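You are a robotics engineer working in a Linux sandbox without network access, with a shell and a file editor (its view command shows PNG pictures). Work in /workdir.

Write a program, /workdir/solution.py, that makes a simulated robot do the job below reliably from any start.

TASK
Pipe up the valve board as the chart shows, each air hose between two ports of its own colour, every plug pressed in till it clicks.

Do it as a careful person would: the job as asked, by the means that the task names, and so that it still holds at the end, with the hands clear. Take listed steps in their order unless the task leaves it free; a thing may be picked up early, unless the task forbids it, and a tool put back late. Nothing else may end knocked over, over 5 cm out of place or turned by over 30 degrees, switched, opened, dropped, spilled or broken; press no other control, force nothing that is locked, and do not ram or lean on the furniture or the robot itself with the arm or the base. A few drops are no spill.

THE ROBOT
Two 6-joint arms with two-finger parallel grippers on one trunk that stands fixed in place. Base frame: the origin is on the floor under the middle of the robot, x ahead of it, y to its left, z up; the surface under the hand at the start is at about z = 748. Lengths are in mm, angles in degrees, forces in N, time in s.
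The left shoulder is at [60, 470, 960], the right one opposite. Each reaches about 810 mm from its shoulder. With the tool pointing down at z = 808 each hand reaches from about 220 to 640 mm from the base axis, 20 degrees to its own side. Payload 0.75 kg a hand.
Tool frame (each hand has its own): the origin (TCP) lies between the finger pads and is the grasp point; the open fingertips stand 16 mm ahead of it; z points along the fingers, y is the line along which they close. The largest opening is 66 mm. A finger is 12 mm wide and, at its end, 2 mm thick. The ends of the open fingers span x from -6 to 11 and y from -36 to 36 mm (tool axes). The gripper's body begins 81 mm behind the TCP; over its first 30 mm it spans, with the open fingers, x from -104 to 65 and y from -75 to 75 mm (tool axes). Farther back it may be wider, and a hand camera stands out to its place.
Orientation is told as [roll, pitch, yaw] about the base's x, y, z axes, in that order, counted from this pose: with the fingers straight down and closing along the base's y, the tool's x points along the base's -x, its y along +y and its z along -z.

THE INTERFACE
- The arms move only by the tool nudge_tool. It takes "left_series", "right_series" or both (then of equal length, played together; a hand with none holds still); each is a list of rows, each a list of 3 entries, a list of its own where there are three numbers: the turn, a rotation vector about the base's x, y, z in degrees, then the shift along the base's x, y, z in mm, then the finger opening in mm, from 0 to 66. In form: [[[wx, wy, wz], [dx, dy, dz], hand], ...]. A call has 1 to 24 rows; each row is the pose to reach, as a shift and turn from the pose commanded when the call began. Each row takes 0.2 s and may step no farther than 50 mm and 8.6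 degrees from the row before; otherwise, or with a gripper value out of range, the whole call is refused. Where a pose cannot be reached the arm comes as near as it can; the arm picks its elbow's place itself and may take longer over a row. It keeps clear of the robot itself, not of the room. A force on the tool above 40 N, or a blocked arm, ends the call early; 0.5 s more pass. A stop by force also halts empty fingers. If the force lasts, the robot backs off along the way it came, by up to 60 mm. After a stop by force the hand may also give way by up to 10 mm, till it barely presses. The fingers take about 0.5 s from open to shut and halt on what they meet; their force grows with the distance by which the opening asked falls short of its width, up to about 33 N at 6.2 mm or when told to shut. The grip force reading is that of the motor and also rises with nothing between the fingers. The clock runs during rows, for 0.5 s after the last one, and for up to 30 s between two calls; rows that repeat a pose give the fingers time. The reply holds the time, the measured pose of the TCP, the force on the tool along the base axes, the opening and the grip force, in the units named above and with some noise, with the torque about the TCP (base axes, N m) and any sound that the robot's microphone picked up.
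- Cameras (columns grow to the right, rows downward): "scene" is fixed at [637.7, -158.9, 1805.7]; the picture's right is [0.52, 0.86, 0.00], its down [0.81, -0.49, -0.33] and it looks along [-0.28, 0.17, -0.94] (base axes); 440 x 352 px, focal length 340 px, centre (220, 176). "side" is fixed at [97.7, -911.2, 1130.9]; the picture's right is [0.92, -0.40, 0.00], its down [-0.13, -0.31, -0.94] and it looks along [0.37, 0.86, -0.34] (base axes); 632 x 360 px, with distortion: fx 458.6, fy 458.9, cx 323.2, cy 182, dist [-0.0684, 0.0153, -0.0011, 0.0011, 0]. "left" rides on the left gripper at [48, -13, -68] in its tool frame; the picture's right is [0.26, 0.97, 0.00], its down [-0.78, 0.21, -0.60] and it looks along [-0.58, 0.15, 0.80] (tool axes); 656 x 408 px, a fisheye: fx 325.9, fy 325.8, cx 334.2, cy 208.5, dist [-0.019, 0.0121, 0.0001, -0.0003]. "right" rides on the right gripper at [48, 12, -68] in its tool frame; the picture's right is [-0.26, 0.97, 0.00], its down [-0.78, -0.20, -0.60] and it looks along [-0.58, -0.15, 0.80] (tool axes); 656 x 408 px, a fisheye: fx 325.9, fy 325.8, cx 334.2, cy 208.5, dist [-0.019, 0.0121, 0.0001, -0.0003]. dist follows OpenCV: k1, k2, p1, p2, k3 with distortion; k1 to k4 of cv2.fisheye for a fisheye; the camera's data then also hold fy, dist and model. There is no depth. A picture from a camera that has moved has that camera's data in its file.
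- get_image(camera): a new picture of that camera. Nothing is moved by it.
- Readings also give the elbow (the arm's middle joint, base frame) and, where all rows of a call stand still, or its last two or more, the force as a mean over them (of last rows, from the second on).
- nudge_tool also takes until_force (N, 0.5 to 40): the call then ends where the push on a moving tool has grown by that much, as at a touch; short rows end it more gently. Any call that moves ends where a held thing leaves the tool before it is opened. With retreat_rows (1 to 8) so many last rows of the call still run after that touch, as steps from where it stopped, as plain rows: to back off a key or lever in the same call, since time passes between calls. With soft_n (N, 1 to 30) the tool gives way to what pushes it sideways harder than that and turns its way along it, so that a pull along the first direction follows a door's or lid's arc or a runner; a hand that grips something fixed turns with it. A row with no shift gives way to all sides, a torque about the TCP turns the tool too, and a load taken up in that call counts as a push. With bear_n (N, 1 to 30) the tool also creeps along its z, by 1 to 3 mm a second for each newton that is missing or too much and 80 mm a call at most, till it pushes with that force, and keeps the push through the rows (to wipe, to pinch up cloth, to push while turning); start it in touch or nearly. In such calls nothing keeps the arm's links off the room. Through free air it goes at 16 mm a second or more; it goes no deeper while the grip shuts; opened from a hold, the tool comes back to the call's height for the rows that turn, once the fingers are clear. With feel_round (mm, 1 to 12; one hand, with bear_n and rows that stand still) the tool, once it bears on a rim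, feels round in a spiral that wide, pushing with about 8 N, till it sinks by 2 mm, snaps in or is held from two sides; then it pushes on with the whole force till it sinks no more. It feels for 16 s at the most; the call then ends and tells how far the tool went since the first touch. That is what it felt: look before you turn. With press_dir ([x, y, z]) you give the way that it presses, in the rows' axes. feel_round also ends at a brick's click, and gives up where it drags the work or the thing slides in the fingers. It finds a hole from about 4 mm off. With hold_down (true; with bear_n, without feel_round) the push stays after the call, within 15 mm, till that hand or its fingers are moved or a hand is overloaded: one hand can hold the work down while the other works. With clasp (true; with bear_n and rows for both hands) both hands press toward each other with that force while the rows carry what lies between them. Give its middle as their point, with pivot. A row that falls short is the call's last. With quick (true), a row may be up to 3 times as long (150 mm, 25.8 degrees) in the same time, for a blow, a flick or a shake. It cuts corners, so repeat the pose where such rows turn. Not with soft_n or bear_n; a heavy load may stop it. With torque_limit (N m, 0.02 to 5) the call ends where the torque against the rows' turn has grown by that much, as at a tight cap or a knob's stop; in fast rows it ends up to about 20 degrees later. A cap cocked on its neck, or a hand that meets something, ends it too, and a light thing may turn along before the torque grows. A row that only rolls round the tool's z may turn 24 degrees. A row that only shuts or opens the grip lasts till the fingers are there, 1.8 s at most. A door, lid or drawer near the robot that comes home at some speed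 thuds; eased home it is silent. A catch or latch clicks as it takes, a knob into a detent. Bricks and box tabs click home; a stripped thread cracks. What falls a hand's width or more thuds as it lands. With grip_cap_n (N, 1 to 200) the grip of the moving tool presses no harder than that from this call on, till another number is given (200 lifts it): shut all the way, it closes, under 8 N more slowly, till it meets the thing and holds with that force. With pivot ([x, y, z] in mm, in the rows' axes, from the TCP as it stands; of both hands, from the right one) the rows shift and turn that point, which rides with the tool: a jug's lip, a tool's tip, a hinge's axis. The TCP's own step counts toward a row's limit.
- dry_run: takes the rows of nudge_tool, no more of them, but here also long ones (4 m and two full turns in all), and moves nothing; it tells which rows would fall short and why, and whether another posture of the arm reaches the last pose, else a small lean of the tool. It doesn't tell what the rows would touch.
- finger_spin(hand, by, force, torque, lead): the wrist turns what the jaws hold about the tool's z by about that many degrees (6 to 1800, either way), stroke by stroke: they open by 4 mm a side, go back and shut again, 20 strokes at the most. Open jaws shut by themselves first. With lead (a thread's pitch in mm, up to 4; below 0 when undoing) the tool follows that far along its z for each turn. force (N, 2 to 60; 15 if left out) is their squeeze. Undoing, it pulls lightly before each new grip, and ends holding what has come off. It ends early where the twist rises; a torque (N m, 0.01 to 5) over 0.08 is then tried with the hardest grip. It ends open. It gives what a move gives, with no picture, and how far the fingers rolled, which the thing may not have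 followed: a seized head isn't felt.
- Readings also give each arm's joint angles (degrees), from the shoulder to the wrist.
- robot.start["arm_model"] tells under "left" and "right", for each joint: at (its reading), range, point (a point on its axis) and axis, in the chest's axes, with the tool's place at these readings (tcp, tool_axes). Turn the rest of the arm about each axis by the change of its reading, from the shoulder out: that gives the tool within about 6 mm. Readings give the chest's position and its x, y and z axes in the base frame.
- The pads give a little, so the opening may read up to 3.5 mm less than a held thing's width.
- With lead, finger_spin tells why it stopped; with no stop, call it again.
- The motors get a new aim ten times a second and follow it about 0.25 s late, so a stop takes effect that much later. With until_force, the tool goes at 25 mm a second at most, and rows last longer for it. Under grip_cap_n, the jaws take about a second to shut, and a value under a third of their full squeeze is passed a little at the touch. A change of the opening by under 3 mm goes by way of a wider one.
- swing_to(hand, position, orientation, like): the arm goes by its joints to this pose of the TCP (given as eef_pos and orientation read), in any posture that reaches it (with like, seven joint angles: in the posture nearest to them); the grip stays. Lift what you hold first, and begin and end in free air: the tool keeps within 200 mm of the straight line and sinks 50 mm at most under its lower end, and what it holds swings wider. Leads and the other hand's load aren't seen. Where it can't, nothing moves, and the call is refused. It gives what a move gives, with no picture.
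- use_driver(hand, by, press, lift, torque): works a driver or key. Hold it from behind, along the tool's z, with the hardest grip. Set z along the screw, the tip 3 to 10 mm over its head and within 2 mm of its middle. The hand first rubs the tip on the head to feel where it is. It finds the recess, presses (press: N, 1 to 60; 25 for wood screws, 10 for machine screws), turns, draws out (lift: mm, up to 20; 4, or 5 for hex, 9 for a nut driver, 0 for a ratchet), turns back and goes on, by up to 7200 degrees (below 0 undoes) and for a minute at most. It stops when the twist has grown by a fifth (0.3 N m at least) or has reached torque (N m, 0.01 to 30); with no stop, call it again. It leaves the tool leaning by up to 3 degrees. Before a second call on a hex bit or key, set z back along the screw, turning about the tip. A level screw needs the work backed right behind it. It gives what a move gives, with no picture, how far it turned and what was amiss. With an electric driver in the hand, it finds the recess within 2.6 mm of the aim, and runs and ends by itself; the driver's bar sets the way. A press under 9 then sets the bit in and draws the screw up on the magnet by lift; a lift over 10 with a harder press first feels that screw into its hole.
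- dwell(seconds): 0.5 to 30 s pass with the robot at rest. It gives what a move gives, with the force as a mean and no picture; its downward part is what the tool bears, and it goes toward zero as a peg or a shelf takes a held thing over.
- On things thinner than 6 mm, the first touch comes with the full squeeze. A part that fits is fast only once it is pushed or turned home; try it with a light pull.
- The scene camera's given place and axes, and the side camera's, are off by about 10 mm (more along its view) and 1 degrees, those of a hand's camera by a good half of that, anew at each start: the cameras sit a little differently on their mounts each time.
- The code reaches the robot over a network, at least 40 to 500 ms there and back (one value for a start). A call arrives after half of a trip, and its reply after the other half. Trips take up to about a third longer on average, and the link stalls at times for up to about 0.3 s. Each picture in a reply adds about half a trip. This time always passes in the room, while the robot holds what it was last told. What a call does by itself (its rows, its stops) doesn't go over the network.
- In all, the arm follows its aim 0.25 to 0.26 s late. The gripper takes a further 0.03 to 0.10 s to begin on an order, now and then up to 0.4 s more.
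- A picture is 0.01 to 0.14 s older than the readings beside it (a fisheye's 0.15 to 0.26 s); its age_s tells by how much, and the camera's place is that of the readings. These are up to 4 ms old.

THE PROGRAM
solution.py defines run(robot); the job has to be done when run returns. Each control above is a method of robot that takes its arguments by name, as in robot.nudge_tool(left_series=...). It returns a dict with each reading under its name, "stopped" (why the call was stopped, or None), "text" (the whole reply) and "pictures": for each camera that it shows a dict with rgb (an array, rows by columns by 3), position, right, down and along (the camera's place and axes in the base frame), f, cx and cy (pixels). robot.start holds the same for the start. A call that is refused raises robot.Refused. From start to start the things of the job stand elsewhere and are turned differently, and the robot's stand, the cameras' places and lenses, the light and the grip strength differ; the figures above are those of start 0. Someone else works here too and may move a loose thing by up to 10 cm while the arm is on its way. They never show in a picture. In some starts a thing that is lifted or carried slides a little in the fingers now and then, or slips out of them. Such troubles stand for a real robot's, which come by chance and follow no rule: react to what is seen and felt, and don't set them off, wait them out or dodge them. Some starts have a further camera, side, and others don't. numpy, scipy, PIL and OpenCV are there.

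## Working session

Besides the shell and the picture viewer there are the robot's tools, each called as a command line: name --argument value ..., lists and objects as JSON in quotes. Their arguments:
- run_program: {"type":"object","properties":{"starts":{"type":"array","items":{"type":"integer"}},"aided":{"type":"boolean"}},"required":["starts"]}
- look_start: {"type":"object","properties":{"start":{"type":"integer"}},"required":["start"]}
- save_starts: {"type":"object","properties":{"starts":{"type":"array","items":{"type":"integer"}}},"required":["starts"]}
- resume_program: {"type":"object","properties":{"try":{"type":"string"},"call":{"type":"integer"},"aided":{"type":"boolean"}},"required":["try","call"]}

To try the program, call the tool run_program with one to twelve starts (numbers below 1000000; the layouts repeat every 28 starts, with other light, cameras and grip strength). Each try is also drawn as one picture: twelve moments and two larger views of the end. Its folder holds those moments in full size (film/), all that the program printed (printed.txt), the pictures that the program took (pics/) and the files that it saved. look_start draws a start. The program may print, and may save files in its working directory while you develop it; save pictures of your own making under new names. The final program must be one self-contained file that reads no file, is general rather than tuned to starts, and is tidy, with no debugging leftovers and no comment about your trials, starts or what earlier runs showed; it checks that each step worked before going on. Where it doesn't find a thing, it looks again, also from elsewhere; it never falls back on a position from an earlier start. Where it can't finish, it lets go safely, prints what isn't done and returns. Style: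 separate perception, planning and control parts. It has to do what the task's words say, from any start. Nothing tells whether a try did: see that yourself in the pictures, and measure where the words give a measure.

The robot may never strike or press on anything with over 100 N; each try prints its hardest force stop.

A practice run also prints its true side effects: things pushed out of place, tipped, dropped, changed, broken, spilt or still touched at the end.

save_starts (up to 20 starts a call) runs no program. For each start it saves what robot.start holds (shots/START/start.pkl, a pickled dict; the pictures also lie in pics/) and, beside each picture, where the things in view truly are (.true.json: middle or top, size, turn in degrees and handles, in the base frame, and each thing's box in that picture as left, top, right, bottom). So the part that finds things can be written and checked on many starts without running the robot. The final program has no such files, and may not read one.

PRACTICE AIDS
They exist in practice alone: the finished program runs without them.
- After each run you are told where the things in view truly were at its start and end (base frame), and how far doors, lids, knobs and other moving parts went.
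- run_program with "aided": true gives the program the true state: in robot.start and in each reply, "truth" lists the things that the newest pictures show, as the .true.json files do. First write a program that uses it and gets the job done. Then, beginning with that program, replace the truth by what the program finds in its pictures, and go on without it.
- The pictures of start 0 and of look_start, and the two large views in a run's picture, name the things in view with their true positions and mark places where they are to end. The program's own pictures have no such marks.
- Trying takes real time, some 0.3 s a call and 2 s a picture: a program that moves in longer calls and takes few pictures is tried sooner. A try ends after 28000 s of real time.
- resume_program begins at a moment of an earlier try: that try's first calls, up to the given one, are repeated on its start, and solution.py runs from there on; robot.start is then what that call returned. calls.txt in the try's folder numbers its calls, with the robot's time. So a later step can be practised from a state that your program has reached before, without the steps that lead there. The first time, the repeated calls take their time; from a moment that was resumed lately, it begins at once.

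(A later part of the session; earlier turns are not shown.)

```bash
cd /workdir && cat src/x_dev.py src/x_exp1.py; cat tmp/fake.py
```

```text
# ---- development only ----
import pickle, time
np.set_printoptions(precision=2,suppress=True,linewidth=200)
class Spy:
    def __init__(s,robot): s.r=robot; s.start=robot.start; s.Refused=robot.Refused; s.log=[]; s.n=0; s.f=open('log.txt','w'); s.truth=robot.start.get('truth'); s.t=0; s.marks=[]
    def __getattr__(s,name):
        def call(**kw):
            r=getattr(s.r,name)(**kw); s.n+=1; s.t=r.get('time_s',s.t)
            if r.get('truth'): s.truth=r['truth']
            s.log.append((name,kw,r))
            if 'text' in r and name!='get_image':
                extra=[l for l in r['text'].split('\n') if l and not l.startswith(('left','right','chest','time_s','stops so far'))]
                if extra: s.say('   TEXT',extra)
            return r
        return call
    def say(s,*a): print('[%d %.0fs]'%(s.n,s.t),*a,file=s.f,flush=True)
    def mark(s,tag,**d): s.marks.append((s.n,tag,pickle.loads(pickle.dumps(d))))
    def dump(s): pickle.dump((s.start,s.log,s.marks),open('log.pkl','wb'))
def things(robot,name):
    t=robot.truth; t=t['things'] if isinstance(t,dict) else t
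    return [x for x in t if name in x['name']]
TOUR=[((-90,60,170),-30,80,False),((-60,70,100),-60,60,True),((-80,70,100),-100,55,True),((-130,40,70),-90,42,False),((-150,10,70),-10,42,False),((-70,60,80),-25,42,False)]
def park(arm):
    sg=1 if arm.side=='left' else -1
    arm.travel(postures(arm.calibration,arm.side,np.array([300,sg*360,1000.]),tool_axes(-sg*40,75,False))[0])
def setup(robot):
    K={s:Kinematics(robot.start,s) for s in SIDES}; C=Calibration(robot.start,K); room=Room(C)
    A={s:Arm(robot,s,room) for s in SIDES}
    V={s:C.view(s,robot.start['pictures'][s],A[s].q) for s in SIDES}
    C.set_board(find_board(V['right']))
    for s in('right','left'): C.learn(V[s],PORTS)
    for s in SIDES: A[s].wake()
    park(A['left'])
    for s in('right','left'):
        a=A[s]; sg=1 if s=='left' else -1
        for (x,y,z),az,el,up in TOUR:
            q=postures(C,s,C.from_board([x,sg*y,z]),tool_axes(sg*az,el,up))
            if not q: robot.say('no posture',s,x,y); continue
            try: a.travel(q[0],hold=3)
            except Trouble as e: robot.say('trouble',e); continue
            v=C.learn(a.look(),PORTS); robot.say(s,len(v.ports),'qerr',a.q-q[0])
        park(a)
    robot.say(C.x[:4],C.x[4:21],C.x[21:]); robot.mark('cal',x=C.x,cov=C.cov)
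    return C,room,A
def run(robot):
    robot=Spy(robot)
    try: exp(robot)
    finally: robot.dump()
def exp(robot):
    C,room,A=setup(robot); a=A['left']; say=robot.say
    tr=[t for t in robot.start['truth']['things'] if t['name']=='yellow hose plug' and t['centre'][1]>0] if isinstance(robot.start['truth'],dict) else [t for t in robot.start['truth'] if t['name']=='yellow hose plug' and t['centre'][1]>0]
    key=int(round(robot.start['left_eef_pos'][0]*10))%4
    t=sorted(tr,key=lambda t:t['centre'][0])[-(key%2)]
    az=t['yaw']-90; ax=heading(az); c=np.array(t['centre'])-5*ax; say('plug',t,'table',C.table_z)
    R=tool_axes(az,55,True); G=np.array([1.5,0,11.2]); p=c-R@G
    a.travel(postures(C,'left',p+UP*60,R)[0],width=30,hold=2); a.look()
    a.line(p+UP*15,R,hold=2); robot.mark('pre',c=c,ax=ax,q=a.q); a.look()
    for h in(8,4,1,-1,-3):
        a.line(p+UP*h,R,step=3); say('h',h,a.pose[0]-p,rotvec(a.pose[1]@R.T),a.opening,a.reply['left_finger_force'],a.reply['left_contact_force'])
    a.grip(0,rows=4); P,Rm=a.pose; say('grip',P-p,a.opening,a.reply['left_finger_force']); a.look()
    g=Rm.T@(c-P); g[1]=0; d=Rm.T@ax; d[1]=0; d=unit(d); tip=g+24*d; say('in hand',g,d); robot.mark('grip',g=g,d=d,q=a.q)
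    a.line(P+UP*120,Rm,step=25,hold=2); a.look()
    name,azi=[('1B',-60),('DOOR B',-80),('SHUTTLE B',-30),('1B',-20)][key]
    R=tool_axes(azi,36,False); R=rot_between(R@d,-UP)@R
    port=C.port(name); say(name,azi,'port',port)
    a.travel(postures(C,'left',port+UP*110-R@tip,R)[0],speed=0.8)
    def at(h,off=np.zeros(3),**kw):
        st=a.line(port+UP*h+off-R@tip,R,**kw); P,Rm=a.pose
        say('at',h,off[:2],'tip',P+Rm@tip-port,'tilt',(Rm@d*57.3)[:2],'F',a.reply['left_contact_force'],'w',a.opening,st); return P+Rm@tip-port
    at(30); at(14,step=5,hold=3); v=C.learn(a.look(),PORTS); P,Rm=a.pose
    local=P+Rm@(v.tool[1].T@(C.port(name)-v.tool[0])); say('ports',v.ports,'moved',C.port(name)-port,'local',local-C.port(name),robot.truth); port=local
    for k in range(3):
        a.send([a.command]*2); say('rest',a.q,a.pose[0]+a.pose[1]@tip-port)
    f=heading(azi); s=np.cross(UP,f)
    for off in(2*f,-2*f,2*s,-2*s,3.5*f,-3.5*f,0*f):
        at(8,off,step=4); at(4,off,step=2); at(2,off,step=2); at(-2,off,step=2); e=at(-5,off,step=2); robot.mark('probe',off=off,e=e); a.look()
        if off.any(): at(8,off,step=4)
    for h in(-8,-11,-14,-17,-20,-24,-28,-32):
        at(h,step=2); 
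        if 'click' in a.reply['text'] or a.reply['stopped']: break
    a.look(); say(robot.truth)
    at(-9,step=3); at(-5,step=3); at(-1,step=3); a.look(); at(-9,step=3)
    a.grip(30); a.look(); P,Rm=a.pose
    a.line(P-Rm[:,2]*50,Rm,hold=3); a.look(); say(robot.truth)
    a.line(P-Rm[:,2]*110+UP*30,Rm,width=66,hold=5); a.look(); say(robot.truth)
    for c in('side','scene'): robot.get_image(camera=c)
    say(robot.truth)
    b=A['right']; b.travel(postures(C,'right',port+[-40,-130,70],tool_axes(70,45,False))[0],hold=3); b.look(); say(robot.truth)
# kinematic stand-in for the robot, to catch programming errors
import pickle,sys,os,numpy as np
from scipy.spatial.transform import Rotation
class Fake:
    class Refused(Exception): pass
    def __init__(s,st,G):
        s.start=pickle.load(open(f'/workdir/shots/{st}/start.pkl','rb')); s.G=G; s.K={k:G['Kinematics'](s.start,k) for k in('left','right')}
        import json; th={}
        for c in('scene','side','left','right'):
            for t in json.load(open(f'/workdir/shots/{st}/pics/000_{c}.true.json'))['things']: th[str(t['centre'])]=t
        s.start['truth']=list(th.values())
        s.q={k:s.K[k].measured(s.start) for k in s.K}; s.cmd={k:s.K[k].pose(s.q[k]) for k in s.K}; s.w={k:66 for k in s.K}; s.t=0
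        s.seat={}
        for k in s.K:
            c=G['Camera'](s.start['pictures'][k]); p,R=s.K[k].pose(s.q[k]); s.seat[k]=(R.T@(c.p-p),R.T@c.R)
    def reply(s):
        r=dict(s.start); r['time_s']=s.t; r['text']=''; r['pictures']={}
        for k in s.K:
            p,R=s.K[k].pose(s.q[k]); r[k+'_eef_pos']=p.tolist(); r[k+'_orientation']=Rotation.from_matrix(R@np.diag([-1.,1,-1])).as_euler('xyz',degrees=True).tolist(); r[k+'_joint angles']=np.insert(s.q[k],2,0).tolist(); r[k+'_width']=max(12.7,s.w[k])
        return r
    def set(s,k,p,R):
        q=s.K[k].refine(s.q[k],p,R,rounds=8); s.cmd[k]=(p,R); s.qc=q
        lo=np.array([-.12,-2.6,-.7,-.2,-.2,-.2]); hi=np.array([.12,-.26,.1,.2,.2,.2]); s.q[k]=q-np.clip(q-s.q[k],lo,hi)
    def swing_to(s,hand,position,orientation):
        s.set(hand,np.array(position),Rotation.from_euler('xyz',orientation,degrees=True).as_matrix()@np.diag([-1.,1,-1])); s.t+=1; return s.reply()
    def nudge_tool(s,**kw):
        for k in s.K:
            rows=kw.get(k+'_series')
            if not rows: continue
            assert len(rows)<=24; p0,R0=s.cmd[k]
            for w,d,g in rows:
                p,R=p0+d,s.G['rot'](w)@R0
                assert np.linalg.norm(p-s.cmd[k][0])<50 and np.linalg.norm(s.G['rotvec'](R@s.cmd[k][1].T))<8.6
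                s.set(k,p,R); s.w[k]=g
            s.t+=0.5+0.2*len(rows)
        return s.reply()
    def get_image(s,camera):
        d=dict(s.start['pictures'][camera])
        if camera in s.K:
            p,R=s.K[camera].pose(s.q[camera]); cp,cR=p+R@s.seat[camera][0],R@s.seat[camera][1]; d.update(position=cp,right=cR[:,0],down=cR[:,1],along=cR[:,2],rgb=d['rgb']*0)
        return {'pictures':{camera:d}}
if __name__=='__main__':
    G={}; exec(compile(open('/workdir/solution.py').read(),'solution.py','exec'),G); os.chdir('/tmp')
    for st in sys.argv[1:]: G['run'](Fake(int(st),G))
```

```bash
cd /workdir && for s in 5 10; do echo "== $s"; cut -c1-230 runs/007_start$s/log.txt | grep -v "^\[[0-9]* [0-9]*s\] \[{" | sed -n '14,200p' | grep -v "at 8\|at 4\|at 2 " ; done
```

```text
== 5
[35 72s] plug {'name': 'yellow hose plug', 'centre': [472.0, 240.0, 746.0], 'size': [14.0, 12.0, 38.0], 'yaw': -4.0, 'tilt': 90, 'foot_top_z': [737.0, 755.0]} table 740.9727986929577
[40 81s] h 8 [ 0.81 -0.59  9.48] [-0.43 -0.08  0.26] 30.1 0.1 [-4.5, 2.2, 5.2]
[41 82s] h 4 [-0.09  0.96  4.96] [ 0.13 -0.1  -0.16] 30.1 0.1 [-11.0, 2.4, 5.6]
[42 83s] h 1 [ 0.83 -0.01  2.18] [-0.21 -0.11  0.25] 30.1 0.0 [-10.4, 3.2, 5.4]
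[43 84s] h -1 [ 0.09  0.12 -0.15] [-0.15  0.02  0.06] 30.1 0.0 [-8.0, 2.7, 6.6]
[44 84s] h -3 [ 0.3   0.01 -0.35] [-0.17 -0.11 -0.04] 30.2 0.9 [-8.7, 4.2, 9.6]
[45 86s] grip [ 0.19 -0.81 -0.27] 13.0 26.8
[46 86s] in hand [ 0.95  0.   10.53] [0.82 0.   0.58]
[48 88s] SHUTTLE B -30 port [332.49 -70.12 795.97]
[51 96s] at 30 [0. 0.] tip [-0.41  0.49 30.03] tilt [-0.23 -0.09] F [0.8, -2.3, 4.3] w 13.0 None
[52 98s] at 14 [0. 0.] tip [-1.2   0.1  13.58] tilt [-0.07  0.11] F [-2.6, 8.2, 4.9] w 13.0 None
[53 98s] ports ['1A', '1B', '2A', '2B', 'CLAMP A', 'SHUTTLE B'] moved [-0.18 -0.11  0.19] local [-0.09 -0.31  0.3 ] [{'name': 'red air hose', 'centre': [396.0, 348.0, 750.0], 'corners': [[320.0, 295.0, 747.0], [352.0, 269.0, 746.0
[54 100s] rest [ 73.99  40.67  88.59 -80.1   35.02 110.18] [-1.14  0.46 12.76]
[55 101s] rest [ 73.98  40.69  88.55 -80.1   34.97 110.17] [-1.17  0.18 12.77]
[56 102s] rest [ 73.98  40.71  88.53 -80.11  34.96 110.18] [-1.18  0.1  12.68]
[60 106s] at -2 [ 1.73 -1.  ] tip [ 1.92 -1.02 -1.92] tilt [-0.24  0.05] F [-3.1, 11.5, 5.6] w 13.0 None
[61 107s] at -5 [ 1.73 -1.  ] tip [ 2.4  -1.75 -3.11] tilt [ 0.23 -0.24] F [-0.1, -1.3, 5.9] w 13.0 None
[67 112s] at -2 [-1.73  1.  ] tip [-2.23  1.91 -2.43] tilt [-0.16  0.35] F [-4.6, 12.3, 5.1] w 12.9 None
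[68 114s] at -5 [-1.73  1.  ] tip [-1.86 -0.   -3.03] tilt [-0.07 -0.18] F [-4.1, 9.0, 6.4] w 12.9 None
[74 119s] at -2 [1.   1.73] tip [ 1.22 -0.49  0.71] tilt [ 0.22 -0.64] F [-1.2, 3.8, 4.3] w 12.9 None
[75 120s] at -5 [1.   1.73] tip [ 0.98  0.83 -3.72] tilt [ 0.02 -0.34] F [-3.1, 11.4, 5.9] w 12.9 None
[81 125s] at -2 [-1.   -1.73] tip [-1.17 -1.58 -2.2 ] tilt [0.09 0.22] F [-4.7, 11.4, 5.1] w 12.9 None
[82 126s] at -5 [-1.   -1.73] tip [-0.9  -2.13 -2.88] tilt [0.22 0.07] F [-3.0, 11.4, 6.5] w 12.9 None
[88 132s] at -2 [ 3.03 -1.75] tip [ 2.39 -2.66 -2.5 ] tilt [-0.1  -0.16] F [-1.4, -1.8, 4.9] w 12.9 None
[89 133s] at -5 [ 3.03 -1.75] tip [ 2.65 -2.85 -2.88] tilt [ 0.06 -0.32] F [-1.8, -1.4, 6.4] w 12.9 None
[95 138s] at -2 [-3.03  1.75] tip [-3.48  0.77 -0.81] tilt [ 0.01 -0.18] F [-1.9, 8.6, 5.0] w 12.9 None
[96 139s] at -5 [-3.03  1.75] tip [-3.    0.86 -2.87] tilt [ 0.22 -0.1 ] F [-2.2, 9.5, 5.1] w 12.9 None
[102 144s] at -2 [ 0. -0.] tip [-0.09  0.07 -2.71] tilt [0.11 0.05] F [-4.0, 11.9, 5.6] w 12.9 None
[103 145s] at -5 [ 0. -0.] tip [ 0.98 -0.22 -3.64] tilt [ 0.2  -0.03] F [-3.1, 11.5, 4.5] w 12.9 None
[105 147s] at -8 [0. 0.] tip [ 1.41 -0.55 -4.92] tilt [ 0.19 -0.27] F [-4.0, 6.2, 6.1] w 12.9 None
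[106 148s] at -11 [0. 0.] tip [ 1.34 -0.74 -6.5 ] tilt [ 0.3  -0.29] F [-2.6, 6.2, 9.0] w 12.9 None
[107 149s] at -14 [0. 0.] tip [ 1.25 -0.5  -8.95] tilt [ 0.35 -0.13] F [-3.2, 13.5, 10.5] w 12.9 None
[108 151s] at -17 [0. 0.] tip [ 1.31 -1.09 -9.77] tilt [ 0.34 -0.21] F [-4.5, 13.4, 12.4] w 12.9 None
[109 153s] at -20 [0. 0.] tip [  2.51  -1.59 -10.19] tilt [ 0.81 -0.56] F [-4.8, 13.1, 13.7] w 12.9 None
[110 155s] at -24 [0. 0.] tip [  3.03  -2.31 -10.71] tilt [ 0.83 -0.78] F [-7.6, 22.6, 16.5] w 13.0 None
[111 157s] at -28 [0. 0.] tip [  4.07  -2.97 -11.07] tilt [ 1.29 -1.01] F [-7.3, 19.5, 20.4] w 13.0 None
[112 160s] at -32 [0. 0.] tip [  5.    -3.62 -12.26] tilt [ 1.6 -1.2] F [-8.5, 21.7, 20.5] w 13.0 None
[114 161s] at -9 [0. 0.] tip [  1.67  -0.17 -11.11] tilt [ 0.14 -0.01] F [9.2, -20.7, -13.2] w 12.9 None
[115 163s] at -5 [0. 0.] tip [  0.43   0.68 -10.7 ] tilt [-0.11  0.27] F [8.1, -19.7, -14.9] w 13.0 None
[116 164s] at -1 [0. 0.] tip [-1.08  1.89 -9.85] tilt [-0.43  0.81] F [9.0, -18.1, -15.2] w 12.9 None
[118 165s] at -9 [0. 0.] tip [-0.91  0.93 -8.75] tilt [-0.08  0.24] F [-6.4, 17.1, 8.4] w 12.9 None
== 10
[34 85s] plug {'name': 'yellow hose plug', 'centre': [478.0, 313.0, 746.0], 'size': [14.0, 12.0, 38.0], 'yaw': -168.0, 'tilt': 91, 'foot_top_z': [737.0, 756.0]} table 741.7162495148663
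[39 93s] h 8 [-1.44  0.44  7.84] [ 0.31  0.22 -0.18] 29.9 0.0 [-11.9, 6.7, 4.4]
[40 94s] h 4 [0.38 0.43 5.36] [-0.02  0.36 -0.12] 29.9 0.1 [-15.1, 9.6, 7.5]
[41 96s] h 1 [1.57 0.74 4.82] [-0.08  0.16 -0.54] 29.9 0.0 [3.5, -1.0, 12.7]
[42 97s] h -1 [1.7  0.58 4.72] [-0.14  0.09 -0.67] 29.9 0.1 [-8.6, 6.7, 13.8]
[43 99s] h -3 [2.14 0.23 4.8 ] [-0.2   0.33 -0.81] 29.9 0.0 [-19.3, 13.7, 16.7]
[44 100s] grip [2.71 0.46 4.51] 12.7 30.6
[45 100s] in hand [-1.    0.   14.95] [0.82 0.   0.57]
[47 104s] 1B -60 port [538.5   88.93 796.72]
[49 112s] at 30 [0. 0.] tip [ 1.48  0.52 28.95] tilt [0.01 0.06] F [1.2, -1.3, 4.0] w 12.7 None
[50 114s] at 14 [0. 0.] tip [ 0.2   0.44 13.26] tilt [-0.17  0.04] F [-1.6, -0.1, 4.2] w 12.7 None
[51 114s] ports ['1A', '1B', '2A', '2B', '3A', '3B', 'CLAMP B'] moved [-0.03  0.04 -0.08] local [-0.02  0.24  0.03] [{'name': 'red air hose', 'centre': [288.0, 392.0, 744.0], 'corners': [[265.0, 472.0, 743.0], [271.0, 297.0, 746.0
[52 116s] rest [  30.4    37.87   95.35   96.89   26.04 -118.31] [ 0.03  0.41 12.6 ]
[53 117s] rest [  30.43   37.92   95.3    96.89   26.08 -118.3 ] [-0.16 -0.07 12.43]
[54 118s] rest [  30.43   37.93   95.32   96.89   26.08 -118.31] [-0.25  0.02 12.24]
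[58 124s] at -2 [ 1.   -1.73] tip [ 0.72 -2.13  0.06] tilt [-0.05 -0.18] F [-4.8, 2.3, 6.2] w 11.5 None
[59 126s] at -5 [ 1.   -1.73] tip [ 2.41 -2.6  -0.81] tilt [ 0.28 -0.38] F [-8.9, 4.1, 7.5] w 11.2 None
[65 133s] at -2 [-1.    1.73] tip [ 0.3   1.91 -0.48] tilt [ 0.05 -0.1 ] F [-9.0, 5.6, 7.0] w 11.2 None
[66 135s] at -5 [-1.    1.73] tip [ 1.37  1.24 -1.1 ] tilt [ 0.38 -0.32] F [-2.3, 1.0, 6.5] w 11.2 None
[72 142s] at -2 [1.73 1.  ] tip [ 1.12  0.14 -1.3 ] tilt [-0.08 -0.05] F [-3.9, 1.0, 6.5] w 11.2 None
[73 143s] at -5 [1.73 1.  ] tip [ 1.03  0.75 -3.58] tilt [-0.17 -0.04] F [-7.0, 3.0, 7.2] w 11.2 None
[79 151s] at -2 [-1.73 -1.  ] tip [-0.93 -1.69 -0.3 ] tilt [ 0.05 -0.11] F [-8.5, 4.9, 6.2] w 11.2 None
[80 153s] at -5 [-1.73 -1.  ] tip [ 0.24 -1.85 -1.81] tilt [ 0.45 -0.43] F [1.1, -1.0, 6.6] w 11.2 None
[86 160s] at -2 [ 1.75 -3.03] tip [ 2.3  -4.08  0.05] tilt [ 0.03 -0.14] F [-10.3, 5.9, 7.4] w 11.2 None
[87 161s] at -5 [ 1.75 -3.03] tip [ 2.53 -3.78 -2.83] tilt [ 0.07 -0.13] F [-0.6, 0.9, 6.7] w 10.8 None
[93 169s] at -2 [-1.75  3.03] tip [-1.06  3.05 -1.44] tilt [-0.19  0.11] F [-8.2, 4.4, 6.5] w 10.8 None
[94 170s] at -5 [-1.75  3.03] tip [-0.31  2.68 -3.7 ] tilt [ 0.1  -0.18] F [2.0, -1.8, 4.0] w 10.8 None
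[100 177s] at -2 [ 0. -0.] tip [ 0.21 -0.88 -1.45] tilt [-0.09  0.02] F [-8.2, 5.6, 5.9] w 10.8 None
[101 178s] at -5 [ 0. -0.] tip [ 0.72 -0.82 -4.14] tilt [ 0.26 -0.24] F [1.7, -1.5, 5.0] w 10.8 None
[103 180s] at -8 [0. 0.] tip [ 0.13 -0.86 -5.53] tilt [ 0.1  -0.25] F [-7.3, 3.4, 8.4] w 10.8 None
[104 182s] at -11 [0. 0.] tip [ 1.22 -2.21 -6.19] tilt [ 0.19 -0.61] F [-8.3, 4.2, 9.8] w 10.8 None
[105 183s] at -14 [0. 0.] tip [ 2.38 -2.47 -6.52] tilt [ 0.54 -0.84] F [-3.1, 1.1, 9.6] w 10.7 None
[106 186s] at -17 [0. 0.] tip [ 2.58 -2.98 -6.62] tilt [ 1.04 -0.79] F [-1.7, -0.8, 11.6] w 10.7 None
[107 188s] at -20 [0. 0.] tip [ 2.73 -3.77 -6.93] tilt [ 0.8  -1.27] F [-9.3, 5.2, 13.3] w 10.9 None
[108 190s] at -24 [0. 0.] tip [ 4.02 -5.48 -7.84] tilt [ 1.39 -1.4 ] F [-9.5, 4.3, 13.6] w 10.9 None
[109 194s] at -28 [0. 0.] tip [ 4.12 -5.98 -8.26] tilt [ 1.53 -1.57] F [-5.8, 3.2, 16.2] w 10.9 None
[110 197s] at -32 [0. 0.] tip [ 4.95 -7.72 -9.17] tilt [ 1.69 -1.95] F [-7.4, 4.4, 17.2] w 10.9 None
[112 200s] at -9 [0. 0.] tip [-0.7   0.45 -8.84] tilt [-0.1  -0.06] F [6.8, -4.0, -8.3] w 10.9 None
[113 201s] at -5 [0. 0.] tip [-0.31  0.77 -6.47] tilt [-0.31  0.05] F [3.4, -1.0, -7.8] w 10.9 None
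[114 202s] at -1 [0. 0.] tip [-0.51  0.39 -2.62] tilt [-0.12  0.22] F [-0.9, -1.0, -7.4] w 10.9 None
[116 204s] at -9 [0. 0.] tip [ 1.05 -0.41 -8.18] tilt [ 0.12 -0.2 ] F [-6.8, 3.9, 7.3] w 10.9 None
```

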